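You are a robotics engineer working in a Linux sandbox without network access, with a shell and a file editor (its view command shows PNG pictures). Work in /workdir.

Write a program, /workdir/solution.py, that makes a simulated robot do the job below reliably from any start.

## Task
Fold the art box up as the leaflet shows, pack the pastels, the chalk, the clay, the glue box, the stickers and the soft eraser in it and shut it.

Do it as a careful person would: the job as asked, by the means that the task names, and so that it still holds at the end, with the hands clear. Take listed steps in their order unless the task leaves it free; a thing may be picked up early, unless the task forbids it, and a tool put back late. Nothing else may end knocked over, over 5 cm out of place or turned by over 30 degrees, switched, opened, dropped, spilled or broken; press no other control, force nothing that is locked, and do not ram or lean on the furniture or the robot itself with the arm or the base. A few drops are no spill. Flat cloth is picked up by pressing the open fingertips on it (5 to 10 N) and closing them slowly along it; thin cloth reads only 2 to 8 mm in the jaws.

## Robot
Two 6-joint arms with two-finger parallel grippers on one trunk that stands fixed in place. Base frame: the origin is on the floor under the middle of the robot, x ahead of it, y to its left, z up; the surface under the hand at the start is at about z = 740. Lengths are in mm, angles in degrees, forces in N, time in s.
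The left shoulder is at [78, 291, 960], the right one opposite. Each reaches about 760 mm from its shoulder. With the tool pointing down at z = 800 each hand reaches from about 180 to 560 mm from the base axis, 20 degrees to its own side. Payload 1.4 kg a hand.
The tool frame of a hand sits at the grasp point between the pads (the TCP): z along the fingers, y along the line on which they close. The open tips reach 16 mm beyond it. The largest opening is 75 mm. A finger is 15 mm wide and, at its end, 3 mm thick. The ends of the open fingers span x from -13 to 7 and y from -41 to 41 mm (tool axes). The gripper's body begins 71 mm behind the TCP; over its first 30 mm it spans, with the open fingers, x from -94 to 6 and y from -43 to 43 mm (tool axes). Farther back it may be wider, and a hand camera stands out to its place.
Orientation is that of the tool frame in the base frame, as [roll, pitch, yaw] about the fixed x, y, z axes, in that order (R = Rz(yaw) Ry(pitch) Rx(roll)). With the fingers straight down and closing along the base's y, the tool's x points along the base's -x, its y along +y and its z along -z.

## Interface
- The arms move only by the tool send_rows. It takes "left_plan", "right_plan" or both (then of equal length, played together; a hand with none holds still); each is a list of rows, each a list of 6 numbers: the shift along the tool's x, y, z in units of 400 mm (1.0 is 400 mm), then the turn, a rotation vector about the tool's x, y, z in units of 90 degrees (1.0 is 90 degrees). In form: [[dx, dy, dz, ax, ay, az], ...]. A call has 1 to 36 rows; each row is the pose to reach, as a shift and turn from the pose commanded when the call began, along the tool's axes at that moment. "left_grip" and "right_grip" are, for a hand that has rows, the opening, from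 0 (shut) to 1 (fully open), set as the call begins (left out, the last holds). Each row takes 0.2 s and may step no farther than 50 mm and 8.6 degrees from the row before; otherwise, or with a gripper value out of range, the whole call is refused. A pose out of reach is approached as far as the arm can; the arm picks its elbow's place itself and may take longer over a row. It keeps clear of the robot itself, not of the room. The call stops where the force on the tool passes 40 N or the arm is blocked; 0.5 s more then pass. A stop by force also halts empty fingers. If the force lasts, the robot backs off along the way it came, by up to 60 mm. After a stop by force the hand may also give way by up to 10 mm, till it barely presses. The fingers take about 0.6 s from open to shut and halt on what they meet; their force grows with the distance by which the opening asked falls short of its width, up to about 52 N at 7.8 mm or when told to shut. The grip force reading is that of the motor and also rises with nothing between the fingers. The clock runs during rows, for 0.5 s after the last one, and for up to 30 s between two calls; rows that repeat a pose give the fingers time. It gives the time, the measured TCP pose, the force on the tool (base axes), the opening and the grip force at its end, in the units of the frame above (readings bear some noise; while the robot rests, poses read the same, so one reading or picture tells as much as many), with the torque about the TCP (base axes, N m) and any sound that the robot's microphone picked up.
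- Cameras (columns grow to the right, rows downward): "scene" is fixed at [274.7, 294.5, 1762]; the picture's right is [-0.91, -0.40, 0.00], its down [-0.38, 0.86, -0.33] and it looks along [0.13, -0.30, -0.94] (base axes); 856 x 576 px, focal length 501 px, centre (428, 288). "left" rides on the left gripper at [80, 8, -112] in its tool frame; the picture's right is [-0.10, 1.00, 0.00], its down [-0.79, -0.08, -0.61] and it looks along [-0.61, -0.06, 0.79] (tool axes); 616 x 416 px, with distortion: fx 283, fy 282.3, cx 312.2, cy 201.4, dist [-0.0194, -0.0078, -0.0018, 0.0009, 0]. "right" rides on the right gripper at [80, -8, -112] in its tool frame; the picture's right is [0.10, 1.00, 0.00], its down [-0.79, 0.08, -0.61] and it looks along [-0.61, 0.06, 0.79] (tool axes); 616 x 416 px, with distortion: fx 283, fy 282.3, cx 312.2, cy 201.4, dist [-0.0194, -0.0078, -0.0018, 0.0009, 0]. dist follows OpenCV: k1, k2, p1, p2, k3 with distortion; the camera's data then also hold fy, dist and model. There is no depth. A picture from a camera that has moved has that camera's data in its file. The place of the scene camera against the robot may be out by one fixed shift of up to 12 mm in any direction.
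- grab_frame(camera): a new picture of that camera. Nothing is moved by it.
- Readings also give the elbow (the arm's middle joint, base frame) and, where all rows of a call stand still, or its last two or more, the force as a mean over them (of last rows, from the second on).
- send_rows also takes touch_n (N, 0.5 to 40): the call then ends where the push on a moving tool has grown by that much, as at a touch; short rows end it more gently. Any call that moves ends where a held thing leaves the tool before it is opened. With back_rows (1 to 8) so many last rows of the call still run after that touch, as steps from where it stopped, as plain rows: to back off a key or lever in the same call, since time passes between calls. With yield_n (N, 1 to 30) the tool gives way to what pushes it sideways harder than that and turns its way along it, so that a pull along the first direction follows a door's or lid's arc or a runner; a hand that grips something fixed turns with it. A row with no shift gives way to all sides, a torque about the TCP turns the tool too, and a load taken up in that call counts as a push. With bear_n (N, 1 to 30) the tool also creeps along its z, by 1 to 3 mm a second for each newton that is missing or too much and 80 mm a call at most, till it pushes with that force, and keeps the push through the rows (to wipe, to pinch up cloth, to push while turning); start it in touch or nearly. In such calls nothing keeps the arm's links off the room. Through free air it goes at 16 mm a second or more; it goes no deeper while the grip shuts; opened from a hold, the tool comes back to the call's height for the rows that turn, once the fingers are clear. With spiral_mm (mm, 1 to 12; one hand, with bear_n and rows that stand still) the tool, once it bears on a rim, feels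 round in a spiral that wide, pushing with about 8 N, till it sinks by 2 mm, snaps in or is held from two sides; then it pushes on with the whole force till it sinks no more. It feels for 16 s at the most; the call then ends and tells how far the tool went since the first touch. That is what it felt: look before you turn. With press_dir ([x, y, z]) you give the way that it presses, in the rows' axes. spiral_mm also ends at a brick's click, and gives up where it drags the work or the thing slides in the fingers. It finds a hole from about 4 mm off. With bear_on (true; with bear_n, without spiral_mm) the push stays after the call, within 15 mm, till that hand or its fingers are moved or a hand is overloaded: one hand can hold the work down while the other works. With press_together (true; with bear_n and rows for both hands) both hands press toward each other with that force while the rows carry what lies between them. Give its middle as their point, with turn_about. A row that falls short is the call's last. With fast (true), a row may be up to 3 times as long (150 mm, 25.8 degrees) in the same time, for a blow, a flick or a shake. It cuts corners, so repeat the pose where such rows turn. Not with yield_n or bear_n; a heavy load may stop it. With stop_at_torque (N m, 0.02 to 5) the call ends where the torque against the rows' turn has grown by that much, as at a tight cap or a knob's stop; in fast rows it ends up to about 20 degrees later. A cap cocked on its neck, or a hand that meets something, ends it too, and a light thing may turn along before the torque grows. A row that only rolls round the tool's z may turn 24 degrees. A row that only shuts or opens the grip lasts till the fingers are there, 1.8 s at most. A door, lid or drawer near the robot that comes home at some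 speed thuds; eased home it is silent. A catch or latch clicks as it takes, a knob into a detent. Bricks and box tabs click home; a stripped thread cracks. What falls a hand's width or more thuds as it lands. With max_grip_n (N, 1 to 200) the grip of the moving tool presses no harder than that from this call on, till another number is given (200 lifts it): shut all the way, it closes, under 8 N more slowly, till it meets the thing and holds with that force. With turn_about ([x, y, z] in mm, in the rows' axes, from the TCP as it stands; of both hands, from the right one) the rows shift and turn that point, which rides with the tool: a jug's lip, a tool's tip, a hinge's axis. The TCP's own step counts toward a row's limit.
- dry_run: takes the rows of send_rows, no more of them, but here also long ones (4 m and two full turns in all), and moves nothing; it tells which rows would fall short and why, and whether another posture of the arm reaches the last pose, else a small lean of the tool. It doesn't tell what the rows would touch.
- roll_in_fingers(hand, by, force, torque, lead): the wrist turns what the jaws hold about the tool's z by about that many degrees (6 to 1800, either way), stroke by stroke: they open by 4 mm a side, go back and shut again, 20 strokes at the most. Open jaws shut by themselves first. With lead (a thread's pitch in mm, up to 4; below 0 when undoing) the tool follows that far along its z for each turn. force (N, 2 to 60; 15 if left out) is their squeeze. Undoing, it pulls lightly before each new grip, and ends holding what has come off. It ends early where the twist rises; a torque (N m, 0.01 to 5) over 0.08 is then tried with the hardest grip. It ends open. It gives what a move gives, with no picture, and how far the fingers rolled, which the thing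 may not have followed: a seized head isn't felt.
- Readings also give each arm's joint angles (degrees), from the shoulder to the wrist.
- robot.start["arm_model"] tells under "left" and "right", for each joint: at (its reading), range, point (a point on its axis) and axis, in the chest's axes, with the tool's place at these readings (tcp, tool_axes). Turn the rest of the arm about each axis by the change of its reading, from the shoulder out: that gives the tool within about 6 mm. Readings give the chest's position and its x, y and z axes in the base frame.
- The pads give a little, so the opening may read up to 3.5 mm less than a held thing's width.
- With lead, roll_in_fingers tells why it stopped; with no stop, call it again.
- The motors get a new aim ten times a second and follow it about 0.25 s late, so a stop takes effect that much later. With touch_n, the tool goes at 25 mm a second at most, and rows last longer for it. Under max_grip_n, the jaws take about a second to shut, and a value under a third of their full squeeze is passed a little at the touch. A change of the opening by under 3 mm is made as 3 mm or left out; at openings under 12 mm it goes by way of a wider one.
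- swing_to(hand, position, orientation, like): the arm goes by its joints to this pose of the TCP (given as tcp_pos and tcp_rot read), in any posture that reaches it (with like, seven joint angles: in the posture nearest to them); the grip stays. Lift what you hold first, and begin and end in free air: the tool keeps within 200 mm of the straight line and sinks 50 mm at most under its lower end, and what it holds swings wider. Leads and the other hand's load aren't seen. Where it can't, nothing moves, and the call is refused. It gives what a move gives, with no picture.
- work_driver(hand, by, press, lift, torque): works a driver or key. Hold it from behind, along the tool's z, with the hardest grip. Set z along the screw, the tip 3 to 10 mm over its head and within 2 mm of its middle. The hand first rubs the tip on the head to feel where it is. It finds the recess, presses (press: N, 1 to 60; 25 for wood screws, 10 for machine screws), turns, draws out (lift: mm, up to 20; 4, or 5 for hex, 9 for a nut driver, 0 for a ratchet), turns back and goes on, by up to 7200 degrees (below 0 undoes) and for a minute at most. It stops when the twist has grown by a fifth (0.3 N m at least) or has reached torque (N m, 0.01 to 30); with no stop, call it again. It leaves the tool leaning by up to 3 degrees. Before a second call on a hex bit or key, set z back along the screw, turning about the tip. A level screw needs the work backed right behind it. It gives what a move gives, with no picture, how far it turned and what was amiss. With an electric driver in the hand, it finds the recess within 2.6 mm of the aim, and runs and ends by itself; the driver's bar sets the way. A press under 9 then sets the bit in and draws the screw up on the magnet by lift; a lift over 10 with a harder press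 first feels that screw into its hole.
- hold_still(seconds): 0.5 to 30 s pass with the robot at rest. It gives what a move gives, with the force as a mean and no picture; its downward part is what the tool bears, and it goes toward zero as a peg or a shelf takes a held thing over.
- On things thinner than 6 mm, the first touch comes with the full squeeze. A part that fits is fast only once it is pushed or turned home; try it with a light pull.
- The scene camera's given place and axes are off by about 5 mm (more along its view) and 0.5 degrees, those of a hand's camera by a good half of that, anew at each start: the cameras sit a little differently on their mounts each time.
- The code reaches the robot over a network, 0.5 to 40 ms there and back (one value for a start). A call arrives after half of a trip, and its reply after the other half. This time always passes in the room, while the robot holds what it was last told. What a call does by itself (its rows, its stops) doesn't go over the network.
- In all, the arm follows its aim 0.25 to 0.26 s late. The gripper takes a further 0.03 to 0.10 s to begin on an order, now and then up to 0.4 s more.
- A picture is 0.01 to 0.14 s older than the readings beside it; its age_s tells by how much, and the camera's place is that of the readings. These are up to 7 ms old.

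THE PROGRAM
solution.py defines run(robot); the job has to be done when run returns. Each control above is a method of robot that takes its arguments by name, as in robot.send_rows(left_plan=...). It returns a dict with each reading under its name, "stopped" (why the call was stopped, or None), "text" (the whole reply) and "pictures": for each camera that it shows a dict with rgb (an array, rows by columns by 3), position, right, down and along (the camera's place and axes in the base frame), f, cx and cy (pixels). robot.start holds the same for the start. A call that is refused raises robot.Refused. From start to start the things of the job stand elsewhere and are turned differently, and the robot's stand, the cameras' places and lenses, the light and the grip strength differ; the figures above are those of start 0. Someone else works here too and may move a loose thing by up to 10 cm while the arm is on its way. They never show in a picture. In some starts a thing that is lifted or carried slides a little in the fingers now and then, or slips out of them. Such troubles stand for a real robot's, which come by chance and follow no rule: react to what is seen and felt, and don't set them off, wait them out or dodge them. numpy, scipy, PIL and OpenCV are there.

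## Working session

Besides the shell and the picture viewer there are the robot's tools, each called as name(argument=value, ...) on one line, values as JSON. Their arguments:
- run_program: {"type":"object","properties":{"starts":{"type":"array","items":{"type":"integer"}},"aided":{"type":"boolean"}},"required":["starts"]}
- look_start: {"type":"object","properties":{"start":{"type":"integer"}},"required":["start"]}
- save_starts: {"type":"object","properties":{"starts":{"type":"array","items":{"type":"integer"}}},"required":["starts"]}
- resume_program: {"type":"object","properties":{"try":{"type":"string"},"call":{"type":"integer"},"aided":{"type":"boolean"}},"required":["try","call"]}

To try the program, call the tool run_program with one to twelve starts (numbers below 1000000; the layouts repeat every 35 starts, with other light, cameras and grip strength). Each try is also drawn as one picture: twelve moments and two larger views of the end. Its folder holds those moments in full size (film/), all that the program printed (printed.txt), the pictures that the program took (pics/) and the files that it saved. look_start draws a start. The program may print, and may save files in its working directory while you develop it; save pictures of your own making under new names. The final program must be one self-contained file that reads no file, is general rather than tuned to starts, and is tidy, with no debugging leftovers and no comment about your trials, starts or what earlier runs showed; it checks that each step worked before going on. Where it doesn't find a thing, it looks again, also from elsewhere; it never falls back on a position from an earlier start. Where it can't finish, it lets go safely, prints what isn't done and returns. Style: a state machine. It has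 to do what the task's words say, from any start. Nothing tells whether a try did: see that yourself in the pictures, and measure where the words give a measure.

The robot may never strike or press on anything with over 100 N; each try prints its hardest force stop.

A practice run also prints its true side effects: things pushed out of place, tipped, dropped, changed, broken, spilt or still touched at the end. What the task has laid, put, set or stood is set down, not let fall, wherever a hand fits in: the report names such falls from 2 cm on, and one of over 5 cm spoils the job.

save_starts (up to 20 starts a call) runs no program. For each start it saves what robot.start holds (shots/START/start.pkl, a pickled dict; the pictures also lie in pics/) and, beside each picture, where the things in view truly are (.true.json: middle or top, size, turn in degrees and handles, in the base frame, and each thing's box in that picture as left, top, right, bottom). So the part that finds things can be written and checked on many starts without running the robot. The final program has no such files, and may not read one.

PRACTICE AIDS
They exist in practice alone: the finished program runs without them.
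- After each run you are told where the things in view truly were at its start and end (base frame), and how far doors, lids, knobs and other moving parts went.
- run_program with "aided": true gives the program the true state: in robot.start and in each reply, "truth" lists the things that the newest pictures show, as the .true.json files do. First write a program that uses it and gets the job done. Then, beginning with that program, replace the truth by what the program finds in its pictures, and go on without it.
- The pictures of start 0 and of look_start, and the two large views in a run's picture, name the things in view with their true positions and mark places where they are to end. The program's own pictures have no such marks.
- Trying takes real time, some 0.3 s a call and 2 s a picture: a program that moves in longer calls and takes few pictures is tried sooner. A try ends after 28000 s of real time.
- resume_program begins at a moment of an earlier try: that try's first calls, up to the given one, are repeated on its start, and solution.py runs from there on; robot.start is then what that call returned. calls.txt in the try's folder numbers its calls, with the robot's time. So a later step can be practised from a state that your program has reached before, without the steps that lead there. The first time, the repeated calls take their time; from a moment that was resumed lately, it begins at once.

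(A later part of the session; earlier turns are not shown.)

```bash
cd /workdir; wc -l src/*.py; cat src/a_math.py src/b_arm.py src/c_box.py
```

```text
   117 src/a_math.py
   123 src/b_arm.py
    92 src/c_box.py
   116 src/d_view.py
   216 src/e_track.py
   199 src/e_where.py
   237 src/f_body.py
   290 src/h_moves.py
   137 src/i_survey.py
   323 src/j_work.py
   273 src/k_job.py
  2123 total
"""Folds the art box from its flat blank, packs six things in it and shuts it.

Lengths are in mm, angles in degrees and forces in N. A pose is a 4 x 4 matrix.
"""
import contextlib
import copy
import functools
import itertools
import math
import re
from collections import Counter, namedtuple

import cv2
import numpy as np
from scipy import ndimage, optimize
from scipy.spatial.transform import Rotation

# ---------------------------------------------------------------- geometry

DOWN = np.array([0.0, 0.0, -1.0])


def sin(angle):
    return np.sin(np.radians(angle))


def cos(angle):
    return np.cos(np.radians(angle))


def unit(v):
    v = np.asarray(v, float)
    return v / np.linalg.norm(v, axis=-1, keepdims=True)


def rotv(v):
    """The rotation matrix of a rotation vector in radians."""
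    return cv2.Rodrigues(np.asarray(v, float))[0]


def logr(R):
    return Rotation.from_matrix(R).as_rotvec()


def Rx(angle):
    return rotv([math.radians(angle), 0, 0])


def Ry(angle):
    return rotv([0, math.radians(angle), 0])


def Rz(angle):
    return rotv([0, 0, math.radians(angle)])


def pose(p=(0, 0, 0), R=np.eye(3)):
    T = np.eye(4)
    T[:3, :3], T[:3, 3] = R, p
    return T


def inv(T):
    return pose(-T[:3, :3].T @ T[:3, 3], T[:3, :3].T)


def app(T, points):
    return np.asarray(points, float) @ T[:3, :3].T + T[:3, 3]


def up(T, height):
    return pose([0, 0, height]) @ T


def about(point, R):
    """The motion that turns by R about a point."""
    return pose(point, R) @ pose(-np.asarray(point, float))


def aim(z, x):
    """The orientation with this z axis and its x axis as near as can be to x."""
    z = unit(z)
    x = unit(np.asarray(x, float) - z * np.dot(x, z))
    return np.c_[x, np.cross(z, x), z]


def blend(A, B, part):
    return pose(A[:3, 3] + part * (B[:3, 3] - A[:3, 3]), A[:3, :3] @ rotv(part * logr(A[:3, :3].T @ B[:3, :3])))


def gap(A, B):
    """The distance and the angle between two poses."""
    trace = np.trace(A[:3, :3].T @ B[:3, :3])
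    return np.array([np.linalg.norm(A[:3, 3] - B[:3, 3]), math.degrees(math.acos(np.clip((trace - 1) / 2, -1, 1)))])


def yaw_of(T):
    return math.degrees(math.atan2(T[1, 0], T[0, 0]))


def wrap(angle, period=360):
    return (angle + period / 2) % period - period / 2


def outside(outline, points):
    """How far each point lies outside a convex outline; below 0 inside it."""
    sides = np.roll(outline, -1, 0) - outline
    rel = points[..., None, :2] - outline
    turns = sides[:, 0] * rel[..., 1] - sides[:, 1] * rel[..., 0]
    inside = (turns >= 0).all(-1) | (turns <= 0).all(-1)
    along = np.clip((rel * sides).sum(-1) / (sides * sides).sum(1), 0, 1)
    nearest = np.linalg.norm(rel - along[..., None] * sides, axis=-1).min(-1)
    return np.where(inside, -nearest, nearest)


def rectangle(length, width):
    return np.array([(-1, -1), (1, -1), (1, 1), (-1, 1)]) * [length / 2, width / 2]


# ---------------------------------------------------------------- the arms

JOINTS = [0, 1, 3, 4, 5, 6]  # where the six joints stand among the seven readings
LIMITS = np.array([[-148, 173], [-88, 118], [2, 175], [-88, 88], [2, 178], [-118, 118.0]])
STIFFNESS = np.array([80, 80, 80, 10, 10, 10.0])  # N m per radian
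FLEX = np.array([0.06, 0.06, 0.06, 0.6, 0.6, 0.6])  # degrees per N m that the readings do not show
HOME, LEAN = np.array([10, 25, 90, 65, 90, 10.0]), -0.7
SHOULDER, UPPER_ARM, FOREARM, WRIST_LINK, FOREARM_BEND = 20.0, 264.0, 252.2, 74.1, 13.76
WRIST = np.array([-44.1, 0, -166.2])  # the wrist's centre in the tool frame
TIP = np.array([0, 0, 14.0])  # the fingertips in the tool frame
TRUNK = np.array([[-110, -455, 825.0], [155, 455, 890.0]])  # the slab that carries both arms
FINGER_BALLS = 28


def tip_at(point, R, offset=TIP):
    """The tool pose that puts a point of the tool at a point in the room."""
    return pose(np.asarray(point, float) - R @ np.asarray(offset, float), R)


def sag(q):
    """By how much the arm's weight bends each joint beyond its reading."""
    _, q2, q3, q4, q5, _ = np.moveaxis(q, -1, 0)
    wrist = sin(q2 + q3 + q4) * (1.02 + 0.45 * sin(q5))
    elbow = wrist + 4.94 * sin(q2 + q3 - FOREARM_BEND)
    torques = 0 * q2, elbow + 8.41 * sin(q2), elbow, wrist, -0.45 * cos(q2 + q3 + q4) * cos(q5), 0 * q2
    return np.stack(torques, -1) * FLEX


class Kinematics:
    """One arm in closed form. Every method also takes stacks of postures or poses.

    Without errors it is the arm as its readings have it. The errors are six offsets of the joints, how far the tool
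    then lies from its reading in the posture HOME, and how the whole arm leans about x and y.
    """

    def __init__(self, side, errors=None):
        self.side, self.sign, self.errors = side, 1 if side == 'right' else -1, errors
        self.base, self.stand = np.array([60, -300.0 * self.sign, 960]), np.eye(4)
        if errors is not None:
            read, bent = Kinematics(side).forward(HOME)[:3, 3], self.forward(HOME)[:3, 3]
            self.stand = pose(read + errors[6:9], Rx(errors[9]) @ Ry(errors[10] + LEAN)) @ pose(-bent)

    def bend(self, q):
        """What the joints' true angles have over their readings."""
        return 0 if self.errors is None else self.errors[:6] + sag(q) - sag(HOME)

    def chain(self, q):
        """The tool's pose, a point on each joint's axis and the axes."""
        q1, q2, q3, q4, q5, q6 = np.moveaxis((q + self.bend(q))[..., None], -2, 0)
        upward = np.zeros_like(q1) + [0, 0, 1.0]
        out = cos(q1) * [1, 0, 0] + self.sign * sin(q1) * [0, 1, 0]
        across = np.cross(upward, out)

        def way(pitch):
            return out * sin(pitch) + upward * cos(pitch)

        shoulder = self.base + SHOULDER * out
        elbow = shoulder + UPPER_ARM * way(q2)
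        forearm = elbow + FOREARM * way(q2 + q3 - FOREARM_BEND)
        link, swivel = way(q2 + q3 + q4), way(q2 + q3 + q4 + 90)
        wrist = forearm + WRIST_LINK * link
        z = link * sin(q5) + self.sign * across * cos(q5)
        x = swivel * cos(q6) + self.sign * np.cross(z, swivel) * sin(q6)
        T = np.zeros(z.shape[:-1] + (4, 4))
        T[..., :3, :3] = np.stack([x, np.cross(z, x), z], -1)
        T[..., :3, 3] = wrist - T[..., :3, :3] @ WRIST
        T[..., 3, 3] = 1
        points = np.stack([self.base + 0 * out, shoulder, elbow, forearm, wrist, wrist], -2)
        axes = np.stack([self.sign * upward, across, across, across, self.sign * swivel, self.sign * z], -2)
        return self.stand @ T, app(self.stand, points), axes @ self.stand[:3, :3].T

    def forward(self, q):
        return self.chain(q)[0]

    def inverse(self, T):
        """The joint angles for a tool pose and their least distance from a limit; below 0 it is out of reach."""
        T = inv(self.stand) @ T
        wx, wy, wz = np.moveaxis(T[..., :3, :3] @ WRIST + T[..., :3, 3] - self.base, -1, 0)
        bearing = np.arctan2(wy, wx)
        c, s = np.cos(bearing), np.sin(bearing)
        (x0, x1, x2), (z0, z1, z2) = [(c * T[..., 0, k] + s * T[..., 1, k], c * T[..., 1, k] - s * T[..., 0, k],
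                                       T[..., 2, k]) for k in (0, 2)]
        pitch = np.arctan2(z0, z2) % (2 * np.pi)
        cp, sp = np.cos(pitch), np.sin(pitch)
        reach, height = np.hypot(wx, wy) - SHOULDER - WRIST_LINK * sp, wz - WRIST_LINK * cp
        span = np.hypot(reach, height)
        bend = np.arccos(np.clip((span ** 2 - UPPER_ARM ** 2 - FOREARM ** 2) / (2 * UPPER_ARM * FOREARM), -1, 1))
        q2 = np.arctan2(reach, height) - np.arctan2(FOREARM * np.sin(bend), UPPER_ARM + FOREARM * np.cos(bend))
        q3 = bend + math.radians(FOREARM_BEND)
        q5 = np.arccos(np.clip(self.sign * z1, -1, 1))
        q6 = np.arctan2(self.sign * (x1 * (z2 * cp + z0 * sp) - z1 * (x0 * sp + x2 * cp)), x0 * cp - x2 * sp)
        q = np.degrees(np.stack([self.sign * bearing, q2, q3, pitch - q2 - q3, q5, q6], -1))
        q = q - self.bend(q)
        slack = np.minimum(q - LIMITS[:, 0], LIMITS[:, 1] - q).min(-1)
        return q, np.minimum(slack, (UPPER_ARM + FOREARM - 4 - span) / 2)

    def hand(self, opening):
        """Balls (x, y, z, radius) that fill the hand, in the tool frame; the fingers come first."""
        layers = ((10, (-5, 3), 3), (0, (-13, 1), 4.5), (-15, (-24, -12, 0), 6.5),
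                  (-32, (-36, -19, -3), 10), (-50, (-50, -29, -8), 14), (-61, (-80,), 11))
        balls = [(x, side * (opening / 2 + r), z, r) for side in (-1, 1) for z, xs, r in layers for x in xs]
        balls += [(x, y, -84, 20) for x in (-76, -44, -12) for y in (-26, 0, 26)]
        balls += [(-44, 0, z, 36) for z in (-125, -160, -185)]
        balls += [(x, -self.sign * y, z, r) for x, y, z, r in ((80, 8, -112, 19), (45, 5, -118, 9), (15, 2, -124, 9))]
        return np.array(balls, float)

    def balls(self, q, opening):
        """The centres of the balls that fill the hand and the arm, and their radii; the last one is the shoulder."""
        T, points, axes = self.chain(q)
        hand = self.hand(0)
        spread = np.multiply.outer(opening, (np.arange(len(hand)) < FINGER_BALLS)[:, None] * np.sign(hand[:, :3]) * [0, 0.5, 0])
        _, _, elbow, forearm, wrist, _ = np.moveaxis(points, -2, 0)
        shoulder, back = points[..., 1, :], -self.sign * axes[..., 4, :]
        over = unit(np.cross(forearm - elbow, axes[..., 2, :]))
        links = [(forearm + (elbow - forearm) * part + over * rise, r) for part, rise, r in
                 ((0, 0, 42), (0.2, 12, 36), (0.4, 24, 36), (0.6, 36, 38), (0.8, 48, 42), (1, 20, 55))]
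        links += [(wrist + back * 55, 38), (forearm + back * 45, 34)]
        links += [(elbow + (shoulder - elbow) * part, 46) for part in (0.3, 0.55, 0.8)] + [(points[..., 0, :], 62)]
        centres = (hand[:, :3] + spread) @ np.swapaxes(T[..., :3, :3], -1, -2) + T[..., None, :3, 3]
        centres = np.concatenate([centres, np.stack([p for p, _ in links], -2)], -2)
        return centres, np.r_[hand[:, 3], [r for _, r in links]]


# ---------------------------------------------------------------- the box

TABLE, CARD = 740.0, 2.8
Panel = namedtuple('Panel', 'parent hinge heading outline')


def strip(length, width, end_width=None):
    end_width = end_width or width
    return np.array([(0, -width / 2), (length, -end_width / 2), (length, end_width / 2), (0, width / 2)])


def flipped(outline):
    return outline[::-1] * [1, -1]


EAR = np.array([(0, -23.2), (59.9, -23.2), (59.9, 14.5), (39.9, 24.5), (0, 24.5)])
WING = np.array([(0, -75.5), (12.9, -71.8), (27.9, -56.4), (44.6, -26.8), (44.6, 57.8), (0, 75.3)])

# The box's frame lies in the middle of its floor, x across the box and y toward the lid. A panel's frame lies in
# the middle of its crease, u away from the crease, v along it and n toward the inside. Hinge and heading place the
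# crease on the parent. The near side is the one toward the robot.
PANELS = {
    'floor': Panel(None, (0, 0), 0, rectangle(203, 173.2)),
    'far': Panel('floor', (101.5, 0), 0, strip(52.8, 166.4)),
    'near': Panel('floor', (-101.5, 0), 180, strip(52.8, 166.4)),
    'far_front_ear': Panel('far', (26.4, -83.2), -90, EAR),
    'far_back_ear': Panel('far', (26.4, 83.2), 90, flipped(EAR)),
    'near_front_ear': Panel('near', (26.4, 83.2), 90, flipped(EAR)),
    'near_back_ear': Panel('near', (26.4, -83.2), -90, EAR),
    'front': Panel('floor', (0, -86.6), -90, strip(53.1, 203)),
    'top': Panel('front', (53.1, 0), 0, strip(6.8, 198)),
    'inner': Panel('top', (6.8, 0), 0, strip(50.1, 197.2, 191.4)),
    'back': Panel('floor', (0, 86.6), 90, strip(53.1, 203)),
    'lid': Panel('back', (53.1, 0), 0, strip(163.1, 194.2)),
    'flap': Panel('lid', (163.1, 0), 0, strip(45, 184.4, 160.6)),
    'far_wing': Panel('lid', (81.5, -97.1), -90, WING),
    'near_wing': Panel('lid', (81.5, 97.1), 90, flipped(WING)),
}


class Box:
    """Where the box's floor is and how far each crease is folded."""

    def __init__(self, floor, angles=()):
        self.floor = floor
        self.angles = {**dict.fromkeys(list(PANELS)[1:], 0.0), **dict(angles)}
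        self.frames = {'floor': floor}

    def but(self, floor=None, **angles):
        return Box(self.floor if floor is None else floor, {**self.angles, **angles})

    def __getitem__(self, name):
        """The pose of a panel."""
        if name not in self.frames:
            panel = PANELS[name]
            self.frames[name] = self[panel.parent] @ pose([*panel.hinge, 0], Rz(panel.heading) @ Ry(-self.angles[name]))
        return self.frames[name]

    def corners(self, name):
        outline = PANELS[name].outline
        return app(self[name], np.c_[outline, np.zeros(len(outline))])

    def room(self, centres, radii, skip=(), touching=()):
        """The distance of each ball from the nearest panel, up to 40 mm; the panels in touching leave the fingers out."""
        room = np.full(centres.shape[:-1], 40.0)
        radii = np.broadcast_to(radii, room.shape)
        for name, panel in PANELS.items():
            if name not in skip:
                local = app(inv(self[name]), centres)
                low, high = panel.outline.min(0), panel.outline.max(0)
                near = np.linalg.norm(local - np.clip(local, [*low, 0], [*high, 0]), axis=-1) - radii < 40
                near[..., :FINGER_BALLS] &= name not in touching
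                local = local[near]
                distance = np.hypot(np.maximum(outside(panel.outline, local), 0), local[:, 2])
                room[near] = np.minimum(room[near], distance - radii[near] - CARD / 2)
        return room


def on_table(x, y, yaw):
    """The pose of the box's floor lying on the table."""
    return pose([x, y, TABLE + CARD / 2], Rz(yaw))


def pinch(u, v, slant, camera):
    """A grip in a panel's frame: the fingertips at (u, v), the hand leaning from u toward v by slant.

    The hand's camera is on the side of v with camera = 1 and on the other with -1.
    """
    c, s = cos(slant), sin(slant)
    return tip_at([u, v, 0], aim([-c, -s, 0], [-s * camera, c * camera, 0]))
```

```bash
cd /workdir; cat src/f_body.py
```

```text
# ---------------------------------------------------------------- moving the arms

class Trouble(Exception):
    """A step cannot be done as things stand."""


class NoWay(Trouble):
    """An arm cannot get where it should; it has run into nothing."""


class Step(namedtuple('Step', 'pose force point', defaults=((0, 0, 0), TIP))):
    """A pose of the tool, and the force with which a point of the tool is to push there."""

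    def moved(self, T):
        return Step(T @ self.pose, T[:3, :3] @ np.asarray(self.force, float), self.point)


def steps(path, T=np.eye(4)):
    """A pose, a step or a list of them as a list of steps, moved by T."""
    path = path if isinstance(path, list) else [path]
    return [(step if isinstance(step, Step) else Step(step)).moved(T) for step in path]


class Arm:
    """An arm's readings, and its kinematics both as read (plain) and as calibrated (kin)."""
    adrift = True  # whether the commanded pose is known only roughly
    holding = False  # whether the jaws are shut on something
    load = None  # the thing that it carries

    def __init__(self, side, mirror=1):
        self.side, self.mirror = side, mirror
        self.plain, self.kin = Kinematics(side), Kinematics(side, 0 * ARM_DOUBT)
        self.name = side if mirror == 1 else {'left': 'right', 'right': 'left'}[side]
        self.camera = Camera(self.name, self)
        self.command = self.goal = None

    def read(self, reply):
        self.q = np.array(reply[self.name + '_joint angles'], float)[JOINTS]
        turn = Rotation.from_euler('xyz', reply[self.name + '_tcp_rot'], degrees=True).as_matrix()
        self.reported = self.reflect(pose(reply[self.name + '_tcp_pos'], turn))
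        self.force = np.multiply(reply[self.name + '_wrist_force'], [1, self.mirror, 1])
        self.opening = reply[self.name + '_grip_width']
        if self.command is None:
            self.command = self.goal = self.reported

    def reflect(self, T):
        """Turns a pose as the robot has it into the one that the program has, or back."""
        return T * np.outer([1, self.mirror, 1, 1], [1, self.mirror, 1, 1])

    @property
    def pose(self):
        """Where the tool really is."""
        return self.kin.forward(self.q) @ inv(self.plain.forward(self.q)) @ self.reported

    def solve(self, poses):
        return self.kin.inverse(poses)

    def command_for(self, step):
        """The pose to command: beyond the step's by as much as the soft joints give under its force."""
        q, slack = self.solve(step.pose)
        if slack < -2:
            raise NoWay(f'a pose is out of reach of the {self.name} arm')
        T, points, axes = self.kin.chain(q)
        torques = np.cross(axes, (app(T, step.point) - points) / 1000) @ np.asarray(step.force, float)
        return self.plain.forward(q + np.degrees(torques / STIFFNESS) + torques * FLEX)


class Body:
    """Both arms, and what they have to keep clear of.

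    With mirror = -1 the program sees the robot and the room with left and right swapped.
    """

    def __init__(self, robot):
        self.robot, self.reply = robot, robot.start
        self.reset(1)

    def reset(self, mirror):
        self.left, self.right, self.scene = Arm('left', mirror), Arm('right', mirror), Camera('scene')
        self.mirror, self.box, self.blocks, self.heard = mirror, None, {}, ''
        self.note(self.reply)

    def note(self, reply):
        self.reply = {name: value for name, value in reply.items() if name != 'pictures'}
        for arm in (self.left, self.right):
            arm.read(reply)
        self.heard += ' '.join(line for line in reply.get('text', '').split('\n') if line.startswith('heard'))
        return reply

    def other(self, arm):
        return self.right if arm is self.left else self.left

    def see(self, camera):
        balls = [arm.kin.balls(arm.q, arm.opening) for arm in (self.left, self.right)]
        picture = self.robot.grab_frame(camera=camera.name)['pictures'][camera.name]
        return View(camera, picture if self.mirror == 1 else reflected(picture), [np.concatenate(part) for part in zip(*balls)])

    def anchor(self, arm):
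        """Commands a pose outright, so that rows count from a known one. The hand must be in free air."""
        T = arm.reflect(arm.command)
        turn = Rotation.from_matrix(T[:3, :3]).as_euler('xyz', degrees=True)
        self.note(self.robot.swing_to(hand=arm.name, position=T[:3, 3].tolist(), orientation=turn.tolist()))
        arm.adrift = False

    def room(self, arm, q, opening, box=None, other=None, touching=(), skip=()):
        """The least room round the arm in each posture.

        The fingers may meet the panels in touching, and with the floor the table; what is in skip does not count at all.
        """
        centres, radii = arm.kin.balls(q, opening)
        hand = slice(FINGER_BALLS, len(radii) - 12)
        own = np.linalg.norm(centres[..., hand, None, :] - centres[..., None, -3:, :], axis=-1) - radii[hand, None] - radii[-3:] - 5
        centres, radii = centres[..., :-1, :], radii[:-1]
        if arm.load is not None:
            T = arm.kin.forward(q) @ arm.load.pose
            length, width, height = arm.load.size
            spots = np.array([(x * (length - height) / 2, y * (width - height) / 2, 0)
                              for x in (-1, -0.33, 0.33, 1) for y in (-1, 1)])
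            held = spots @ np.swapaxes(T[..., :3, :3], -1, -2) + T[..., None, :3, 3]
            centres, radii = np.concatenate([centres, held], -2), np.r_[radii, np.full(len(spots), height * 0.6)]
        room = Block(pose(TRUNK.mean(0)), TRUNK[1] - TRUNK[0]).room(centres, radii + 12)
        if 'partner' not in skip:
            partner = self.other(arm)
            others, other_radii = partner.kin.balls(partner.q if other is None else other, partner.opening)
            squares = (centres ** 2).sum(-1)[..., None] + (others ** 2).sum(-1) - 2 * centres @ others.T
            room = np.minimum(room, (np.sqrt(np.maximum(squares, 0)) - 1.25 * other_radii).min(-1) - 1.25 * radii - 4)
        for name, block in self.blocks.items():
            if name not in skip:
                room = np.minimum(room, block.room(centres, radii))
        if (box or self.box) is not None:
            room = np.minimum(room, (box or self.box).room(centres, radii, skip, touching))
        height = (centres[..., 2] - radii - TABLE)[..., FINGER_BALLS * ('floor' in touching):]
        return np.min([room.min(-1), height.min(-1), own.min((-1, -2))], 0)

    def margin(self, arm, poses, opening, box=None, other=None, touching=PANELS, skip=()):
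        """For each pose the least of the joints' slack and the room round the arm; below 0 it will not do."""
        q, margin = arm.solve(np.asarray(poses))
        reached = margin > 0
        if reached.any():
            room = self.room(arm, q[reached], np.broadcast_to(opening, margin.shape)[reached], box, other, touching, skip)
            margin[reached] = np.minimum(margin[reached], room)
        return margin

    def route(self, arm, goal, opening, skip=0):
        """Postures that lead to the goal through free air, and by how much they keep clear; skip rules out the likeliest."""
        first = arm.plain.inverse(arm.command)[0]
        last, slack = arm.solve(goal)
        if slack < -2:
            raise NoWay(f'a pose is out of reach of the {arm.name} arm')
        levers = np.array([8, 8, 6, 4, 3.5, 2.5])  # about how many mm the hand moves for a degree of each joint
        ends = self.room(arm, np.array([first, last]), opening)
        random, count = np.random.default_rng(skip), 160
        spread = np.linspace(0.2, 1, count)[:, None]

        def raised(q, level):
            heights, backs = random.uniform(0, [130, 80], (count, 2)).T * spread.T ** 0.5
            heights[:5], backs[:5] = level, 0
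            T = arm.kin.forward(q)
            lifted, slack = arm.solve(np.array([up(T @ pose([0, 0, -back]), height) for height, back in zip(heights, backs)]))
            return np.where(slack[:, None] > 0, lifted, q)

        starts, stops = raised(first, np.arange(5) * 40), raised(last, np.arange(5) * 40)
        middles = (starts + stops) / 2
        middles[5:] += (spread * random.normal([-4, -5, 0, 0, 0, 0], [18, 14, 18, 20, 20, 20], (count, 6)))[5:]
        routes = np.stack(np.broadcast_arrays(first, starts, np.clip(middles, *(LIMITS + [3, -3]).T), stops, last), 1)
        costs = np.linalg.norm(np.diff(routes, axis=1) * levers, axis=-1).sum(1)
        costs += 4 * (arm.load is not None) * arm.kin.forward(routes)[..., 2, 3].max(1)
        best = None
        for stops in routes[np.argsort(costs)[skip:]]:
            way = np.vstack([np.linspace(a, b, int(np.linalg.norm((a - b) * levers) / 25) + 2)[1:]
                             for a, b in zip(stops, stops[1:]) if np.abs(a - b).max() > 0.01] or [last])
            wanted = np.minimum(ends[0] + 0.1 * np.linalg.norm((way - first) * levers, axis=1),
                                ends[1] + 0.1 * np.linalg.norm((way - last) * levers, axis=1))
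            spare = (self.room(arm, way, opening) - np.minimum(wanted - 3, 20)).min()
            if best is None or spare > best[1]:
                best = way, spare
            if spare >= 0:
                break
        return best

    def travel(self, arm, goal, opening=None):
        """Goes to a pose through free air."""
        for skip in (0, 10, 30):
            way, spare = self.route(arm, goal, max(arm.opening, opening or 0), skip)
            if spare < -22:
                raise NoWay(f'there is no free way for the {arm.name} arm')
            arm.goal, commands = goal, list(arm.plain.forward(way[(len(way) - 1) % 2::2]))
            try:
                self.play({arm: commands}, {} if opening is None else {arm: opening}, 49 if arm.load is None else 26, 8.4)
            except NoWay:
                continue
            if arm.adrift or (gap(arm.command, arm.reported) > [20, 8]).any():
                self.anchor(arm)
            return
        raise NoWay(f'the {arm.name} arm does not get where it should')

    def go(self, paths, openings=(), **options):
        """Moves one arm or both along straight lines through their steps."""
        paths = {arm: steps(path) for arm, path in paths.items()}
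        commands = {arm: [arm.command_for(step) for step in path] for arm, path in paths.items()}
        for arm, path in paths.items():
            arm.goal = path[-1].pose
        self.play(commands, dict(openings), **options)

    def grip(self, arm, opening, wait=3, **options):
        self.play({arm: [arm.command]}, {arm: opening}, wait=wait, **options)

    def play(self, commands, openings, stride=25, turn=8, wait=0, **options):
        """Sends the commanded poses as rows; wait rows more repeat the last."""
        rows = {arm: [arm.command] for arm in commands}
        for k in range(max(map(len, commands.values()))):
            legs = {arm: (rows[arm][-1], path[min(k, len(path) - 1)]) for arm, path in commands.items()}
            count = max(1, math.ceil(max((gap(*leg) / [stride, turn]).max() for leg in legs.values())))
            for arm, leg in legs.items():
                rows[arm] += [blend(*leg, (i + 1) / count) for i in range(count)]
        rows = {arm: path[1:] + path[-1:] * wait for arm, path in rows.items()}
        while any(rows.values()):
            call, done = dict(options), 36
            for arm, path in rows.items():
                shifts = [arm.reflect(inv(arm.command) @ row) for row in path[:done]]
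                call[arm.name + '_plan'] = [np.r_[T[:3, 3] / 400, logr(T[:3, :3]) / (np.pi / 2)].tolist() for T in shifts]
                if arm in openings:
                    call[arm.name + '_grip'] = float(np.clip(openings[arm] / 75, 0, 1))
                arm.holding = openings.get(arm, 0) == 0 and (arm.holding or openings.get(arm) == 0) and arm.opening > 0.7
            reply = self.note(self.robot.send_rows(**call))
            stop = reply['stopped'] or ''
            failed = stop or 'out of reach' in reply['text']
            for arm, path in rows.items():
                arm.command, arm.adrift = (arm.reported, True) if failed else (path[:done][-1], arm.adrift)
            if 'left the tool' in stop and not any(arm.holding and arm.name in stop for arm in rows):
                done = int(re.search(r'row (\d+)', stop + ' row 1')[1])  # the fingers only lost touch with something
                return self.play({arm: path[min(done, len(path) - 1):] for arm, path in rows.items()}, openings, stride, turn, **options)
            if failed:
                raise Trouble(f'an arm was {stop}') if stop else NoWay('a move fell short')
            rows = {arm: path[done:] for arm, path in rows.items()}
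```

```bash
cd /workdir; cat src/h_moves.py
```

```text
# ---------------------------------------------------------------- the hands' paths, in the box's frame

FRONT_GRIP = aim(DOWN, [-1, 0, 0])
FRONT_HOLD = tip_at([0, -83.2, 18], FRONT_GRIP)
REST = {'left': pose([330, 300, 960], FRONT_GRIP), 'right': pose([330, -300, 960], FRONT_GRIP)}


def placed(box):
    """The same box in its own frame."""
    return box.but(np.eye(4))


# One way to do something: at each step of its path the box's state, the jaws' opening and the other hand's pose.
Way = namedtuple('Way', 'worth states path openings partner', defaults=[None])


def poses_of(path):
    return np.array([step.pose for step in path])


def hand_down(heading=0, pitch=0, roll=0, spin=0):
    """Fingers down with the camera looking along heading; pitch tips them ahead and roll to the left."""
    return Rz(heading) @ Ry(-pitch) @ Rx(roll) @ Rz(spin) @ FRONT_GRIP


def press_path(x, y, R, force):
    """The fingertips come down on the card and hold it on the table."""
    T = tip_at([x, y, CARD / 2], R)
    return [Step(up(T, 40)), Step(up(T, 8)), Step(T), Step(T, (0, 0, -force))]


HOOK_OPENING = 40
# lift of the card, lean, roll and heading of the hand, push along the card and across it, advance under the card
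HOOK_SIDE = ((4, 8, -4, 8, 4.5, 0.5, 0), (4, 8, 25, 8, 4.5, 0.5, 0), (7, 18, 25, -3, 4.5, 0.7, 0),
             (15, 22, 25, -3, 4, 1, 3), (22, 35, 28, 0, 2, 1.5, 10), (25, 42, 28, 0, 0, 1.5, 28))
HOOK_FRONT = ((7, 8, -4, 8, 7, 1.5, 0), (7, 8, 25, 8, 7, 1.5, 0), (11, 18, 25, -3, 7, 2, 0), (22, 25, 20, -3, 5, 3, 5),
              (40, 30, 10, 0, 2, 3, 14), (65, 20, 0, 0, 0, 3, 18), (92, 0, 0, 0, 0, 3, 20))


def hook_path(edge, reach, stages, hand):
    """One fingertip comes down beside an edge that lies on the table, bears on it, lifts it and slips under it.

    The frame edge lies on the table with x into the card, which turns about a crease that is reach away.
    """
    corner = (-7.3, hand * HOOK_OPENING / 2, TIP[2])

    def at(lift, lean, roll, heading, push, across, advance, height=0):
        R = Rz(-heading * hand) @ Ry(-lean) @ Rx(roll * hand) @ aim(DOWN, [0, -hand, 0])
        radius = reach - advance
        T = tip_at([reach - radius * cos(lift), 0, radius * sin(lift) + height], R, corner)
        return Step(T, Ry(lift) @ [push, 0, across], corner).moved(edge)

    flat = (0, 8, -4, 8)
    return [at(*flat, 0, 0, -10, 35), at(*flat, 0, 0, -8, 10), at(*flat, 0, 0, -8), at(*flat, 0, -3, -8),
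            at(*flat, 0, -3, 0), at(*flat, stages[0][4], -3, 0)] + [at(*stage) for stage in stages]


def side_hook_path(along, hand):
    return hook_path(pose([-154.3, along, -CARD / 2]), 255.8, HOOK_SIDE, hand)


def front_hook_path(along):
    return hook_path(pose([along, -196.6, -CARD / 2], Rz(90)), 110, HOOK_FRONT, -1)


def about_far(angle):
    """The motion that turns the blank up about the far side's crease."""
    return about([101.5, 0, 0], Ry(angle))


def turned_up(grip, angle):
    """The hand that holds the near side, with the blank turned up farther by an angle; the hand turns less."""
    return tip_at(app(about_far(angle) @ grip, TIP), Ry(angle / 3) @ grip[:3, :3])


def far_press_ways(hand):
    """The ways to hold the far side down while the other hand (1 the right, -1 the left) turns the blank up."""
    states, ways = [Box(about_far(angle), {'far': angle}) for angle in (0, 0, 25, 47)], []
    for y in (65, 75, 110, 130):
        hook = [step.pose for step in side_hook_path(hand * (y - 80), hand)]
        hook = [hook[0], hook[7], hook[-1], turned_up(hook[-1] @ pose([0, 18 * hand, 0]), 27)]
        for pitch, heading, spin in itertools.product((30, 38, 46, 54), (-85, -65, -45, -25), range(-75, 76, 25)):
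            path = press_path(126, hand * y, hand_down(hand * heading, pitch, 0, spin), 18)
            ways.append(Way(-pitch / 6 - abs(spin) / 30 - (y - 65) / 10, states, path, [0] * 4, hook))
    return ways


def carry_path(grip, start, end):
    """The hand, with this grip on the near side, drags the blank between two places and folds that side."""
    stages = [(0, 75, 45), (0.25, 79, 41), (0.5, 83, 37), (0.75, 87, 33), (1, 90, 30), (1, 90, -2)]
    stages += [(1, angle, -3) for angle in (100, 110, 120)] + [(1, angle, -1) for angle in (105, 90, 75, 64)]
    path = [up(Box(blend(start, end, part), {'near': angle})['near'] @ grip, height) for part, angle, height in stages]
    return path + [path[-1] @ pose([0, 0, -50])]


def side_push_paths(box, side):
    """One finger raises a side by its edge, then pushes it far over so that it springs back upright."""
    box, out = placed(box), 1 if side == 'far' else -1
    start, opening = box.angles[side], 40

    def turned(angle):
        return (box.but(**{side: angle})[side] @ pinch(0, 0, -28 * out, -out))[:3, :3]

    finger = opening / 2 * np.sign(turned(90)[0, 1] * out)

    def by_edge(angle, turn, height, clear=0, force=0):
        R, edge = turned(turn), app(box.but(**{side: angle})[side], [52.8, -20 * out, 0])
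        point = (-3, finger, TIP[2] + (edge[2] + CARD / 2 - height) / R[2, 2])
        return Step(tip_at(edge + [clear * out, 0, 0], R, point), (-force * sin(turn) * out, 0, force * cos(turn)), point)

    def by_face(angle, force=0, u=42, n=-CARD / 2):
        face, point = box.but(**{side: angle})[side], (5, finger, TIP[2])
        return Step(tip_at(app(face, [u, -15 * out, n]), turned(90), point), face[:3, 2] * force, point)

    if start < 40:
        begin = by_edge(start, 80, 6, 10)
        way = [Step(up(begin.pose, 70)), begin, by_edge(start, 80, 5, 0, 2), by_edge(35, 80, 10, 0, 6),
               by_edge(50, 80, 17, 0, 8), by_edge(70, 85, 24, 0, 7), by_edge(88, 90, 32, 0, 6), by_face(100, 6, 34),
               by_face(112, 6, 34), by_face(95, 2, 34), by_edge(75, 90, 34), by_edge(58, 90, 34, 6)]
        start = 58
    else:
        begin = by_edge(start, 90, 34, 12)
        way = [Step(up(begin.pose, 45)), begin]
    way += [by_edge(min(start, 80), 90, 36), by_edge(80, 90, 42, 0, 1.5)]
    way += [by_face(*stage) for stage in ((92, 2.5), (105, 4), (120, 5.5), (135, 6.5), (145, 11), (155, 17), (165, 21))]
    back = [by_face(*stage) for stage in ((150, 8), (135, 3), (120, 2), (105, 1), (92, 0))]
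    return way, back + [by_face(84, n=-5), Step(up(by_face(84, n=-8).pose, 45))]


def roll_paths(box):
    """The inner finger rolls the inner wall over the ears; each path comes with the opening of the jaws."""
    box = placed(box)

    def at(front, roll, lean, opening, force=0, u=40, shift=(0, 0, 0)):
        wall, point = box.but(front=front, top=roll / 2, inner=roll / 2)['inner'], (-3, opening / 2 + 1.5, TIP[2])
        return Step(tip_at(app(wall, [u, 0, -3]) + shift, Rx(lean) @ FRONT_GRIP, point), wall[:3, 2] * force, point)

    start = box.angles['front']
    way = [at(start, 0, 30, 60, shift=(0, -32, 40)), at(start, 0, 30, 60, shift=(0, -30, -4)), at(start, 0, 30, 60)]
    way += [at(front, 0, 30, 60, force) for front, force in ((60, 1.5), (75, 2), (90, 3)) if front > start]
    way += [at(90, roll, lean, 60, 7) for roll, lean in ((15, 30), (30, 28), (45, 26), (60, 22), (75, 18), (90, 14), (105, 8))]
    return [(way, 60)] + [([at(90, roll, lean, w, 7)], w) for roll, lean, w in ((120, 0, 56), (135, -8, 50), (150, -14, 42))]


def clamp_step(depth, lean=0, force=0, y=-83.2):
    """The jaws that deep over the doubled front wall, leaning about its top."""
    point = (0, 0, TIP[2] - depth)
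    return Step(tip_at([0, y, 53], Rx(lean) @ FRONT_GRIP, point), (0, 0, -force), point)


FOLD_OPENING, FOLD_ENTRY = 44, 45
FLAP_GRIPS = [pinch(32, v, slant, camera) for v, slant in ((-50, -40), (0, -20), (0, 0), (0, 20), (50, 40)) for camera in (1, -1)]


def course(box, farthest, rest, floor=None):
    """The states of the box on its way to the farthest angles, and on to those at which it is let go."""
    def toward(first, angles, part):
        return first.but(**{name: first.angles[name] * (1 - part) + angle * part for name, angle in angles.items()})

    states = [toward(box, farthest, part) for part in np.linspace(0, 1, 13)]
    if floor is not None:
        states = [state.but(blend(box.floor, floor, min(k / 6, 1))) for k, state in enumerate(states)]
    return states + [toward(states[-1], rest, part) for part in np.linspace(0, 1, 6)[1:]]


def let_go_at(farthest):
    """Where to let go of a crease: a little before the angle to which it springs back."""
    return farthest / 2 + 16


def tilted(floor, angle):
    """The floor, turned up about its front edge."""
    return floor @ about([0, -88, -CARD / 2], Rx(angle))


def fold_way(panel, grip, worth, states):
    """The hand slips over a panel and follows it through the states."""
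    path, clear = [box[panel] @ grip for box in states], pose([0, 0, -FOLD_ENTRY])
    return Way(worth, states[:1] + states + states[-1:], steps([path[0] @ clear] + path + [path[-1] @ clear]),
               [FOLD_OPENING] * 2 + [3] * (len(states) - 1) + [25])


def ear_ways(box, ear, ends=(158, 152, 100, 85, 70)):
    """The ways to twist an ear in: all at once, or only part of the way."""
    box, upward = placed(box), np.sign(box[ear][2, 1])
    now = box.angles[ear]
    return [fold_way(ear, pinch(43, 7 * upward, slant * upward, camera), (end - 158) / 2 - lead / 4,
                     course(box.but(**{ear: now + lead}), {ear: end}, {ear: let_go_at(end)}))
            for slant in (78, 90, 105) for camera in (1, -1) for lead in (0, 10) for end in ends if end > now + 45]


FLOOR_PRESS = press_path(0, 78, aim([0.2, -0.7, -1], [0, 1, 0]), 20)


def sweep_way(box, ear, lean, camera):
    """One finger sweeps an ear round into the box, and the jaws press it flat on its side wall."""
    box = placed(box)
    side, end = np.sign(box[ear][:2, 3])
    R = aim([0, -sin(lean) * end, -cos(lean)], [0, camera * end, 0])
    start = min(box.angles[ear], 20)
    stages = [(start, 24, 62)] + [(angle, 11, 62) for angle in np.linspace(start, 135, 9)]
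    path = []
    for angle, clear, opening in stages:
        frame, point = box.but(**{ear: angle})[ear], (-7, np.sign(-side * R[0, 1]) * (opening / 2 + 5), TIP[2] - 18)
        push = 0.5 + max(angle, 0) / 150 if clear < 20 else 0
        path.append(Step(tip_at([*app(frame, [35, 0, -clear])[:2], 46], R, point), frame[:3, 2] * push, point))
    shut = tip_at([side * 100, end * 47, 28], R)
    angles, _, openings = zip(stages[0], *stages, (178, 0, 0), (90, 0, 40))
    return Way(lean * camera / 30, [box.but(**{ear: angle}) for angle in angles],
               [Step(up(path[0].pose, 55))] + path + [Step(shut), Step(up(shut, 60))], openings)


def sweep_ways(box, ear):
    return [sweep_way(box, ear, lean, camera) for lean in (0, 15, 30) for camera in (1, -1)]


# the back wall's and the lid's angles, the fingertips' distance from the lid's crease and from its face, their lean and push
LID_RAISING = ((45, 0, 142, 11, 60, 0.3), (60, 4, 135, 5, 60, 0.5), (70, 8, 110, 4, 58, 0.8), (80, 10, 85, 4, 56, 1),
               (90, 12, 70, 4, 55, 1.5))
LID_LOWERING = ((90, 22, 75, 4, 55, 1.8), (90, 35, 85, 4, 52, 1.9), (90, 50, 100, 4, 46, 1.9), (90, 63, 112, 3, 40, 1.9))
LID_TUCKING = ((90, 70, 116, 3, 35, 5), (90, 78, 118, 3, 35, 8))
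HORN_OPENING, HORN_LEANS = 21, (44, 20)


def lid_step(box, heading, back, lid, along, clear, lean, force):
    """The shut fingers push on the lid's outer face."""
    face = placed(box).but(back=back, lid=lid)['lid']
    return Step(tip_at(app(face, [along, 0, -clear]), Rz(heading) @ Rx(-lean) @ FRONT_GRIP), face[:3, 2] * force)


def horn_step(lean, depth=8, push=0, press=0):
    """The leaning jaws straddle the front wall: one finger stops the box, and the other is a shoehorn for the flap."""
    point = (0, HORN_OPENING / 2, TIP[2] - depth)
    return Step(tip_at([0, -78.4, 54.5], Rx(lean) @ FRONT_GRIP, point), (0, push, -press), point)


def closing_ways(box):
    """The left hand's ways to push the lid shut, with what the right hand does meanwhile."""
    ways, box = [], placed(box)
    stages = [(box.angles['back'], 0, 145, 22, 60, 0), *LID_RAISING, *LID_LOWERING, *LID_TUCKING, (90, 90, 118, 2, 35, 0)]
    states = [box.but(back=back, lid=lid) for back, lid, *_ in stages[:1] + stages]
    far, steep = (horn_step(lean).pose for lean in HORN_LEANS)
    partner = [FRONT_HOLD] * (2 + len(LID_RAISING)) + [far] * len(LID_LOWERING) + [steep] * len(LID_TUCKING) + [far @ pose([0, 0, -35])]
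    for heading in (0, -15, 15, -30, 30):
        path = [lid_step(box, heading, *stage) for stage in stages]
        ways.append(Way(-abs(heading) / 4, states, [Step(path[0].pose @ pose([0, 0, -45]))] + path, [0] * len(states), partner))
    return ways


FRONT_HOOKS = (0, 30, 60)


@functools.cache
def tray_ways(along):
    """What the right hand has to do to make the tray, while the left holds it: for each step, the ways of which it needs one."""
    flat = Box(np.eye(4))
    tray = flat.but(near=89, far=89, front=44)
    paths = [sum(side_push_paths(flat.but(far=20), 'far'), []), sum(side_push_paths(flat.but(near=62), 'near'), []),
             sum([path for path, _ in roll_paths(tray)], []) + [clamp_step(29, -13), clamp_step(36)], front_hook_path(along)]
    choices = [[Way(0, [flat] * len(path), path, [HOOK_OPENING] * len(path))] for path in paths]
    for ear in ('far_front_ear', 'near_front_ear'):
        choices += [ear_ways(tray.but(front=0, **{ear: now}), ear, [end]) for now, end in ((-38, 70), (45, 152))]
    return [[way._replace(partner=[FLOOR_PRESS[-1].pose] * len(way.path)) for way in ways] for ways in choices]


Grasp = namedtuple('Grasp', 'worth pose held width')  # the hand in the thing's frame as it comes, and as it holds it


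def grasps(size):
    """The ways to grip a lying thing from above."""
    found = []
    for turn, pitch, roll in itertools.product((0, 90, 180, 270), (0, -12, 12, -24, 24, -34, 34, -43, 43), (0, -7, 7, -14, 14)):
        width = size[1 - turn // 90 % 2]
        if width < 62 and width * abs(sin(roll)) < size[2] - 7:
            point = 0, 0, 3 + 7 * abs(sin(pitch)) + width / 2 * abs(sin(roll)) - size[2] / 2
            worth = -abs(pitch) / 5 - abs(roll) / 2 - (width - size[1]) / 8
            found.append(Grasp(worth, tip_at(point, hand_down(turn, pitch, roll)), tip_at(point, hand_down(turn, pitch)), width))
    return found


def rakes(size):
    """The ways to draw a lying thing along by its far edge: (shift, the hand's path, opening), in the thing's frame."""
    for turn, pitch, length in itertools.product((0, 90, 180, 270), (25, 36, 46), (40, 70, 100, 130)):
        depth, face = size[turn // 90 % 2], size[1 - turn // 90 % 2]
        ahead, R = Rz(turn)[:, 0], hand_down(turn, pitch)
        path = [tip_at(ahead * (depth / 2 + beyond) + [0, 0, size[2] / 2 + height], R, (6, 0, 5))
                for beyond, height in ((12, 40), (12, 0), (-length / 2, 0), (-length, 0), (10 - length, 5), (10 - length, 45))]
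        yield -length * ahead, np.array(path), min(face - 16, 46)
```

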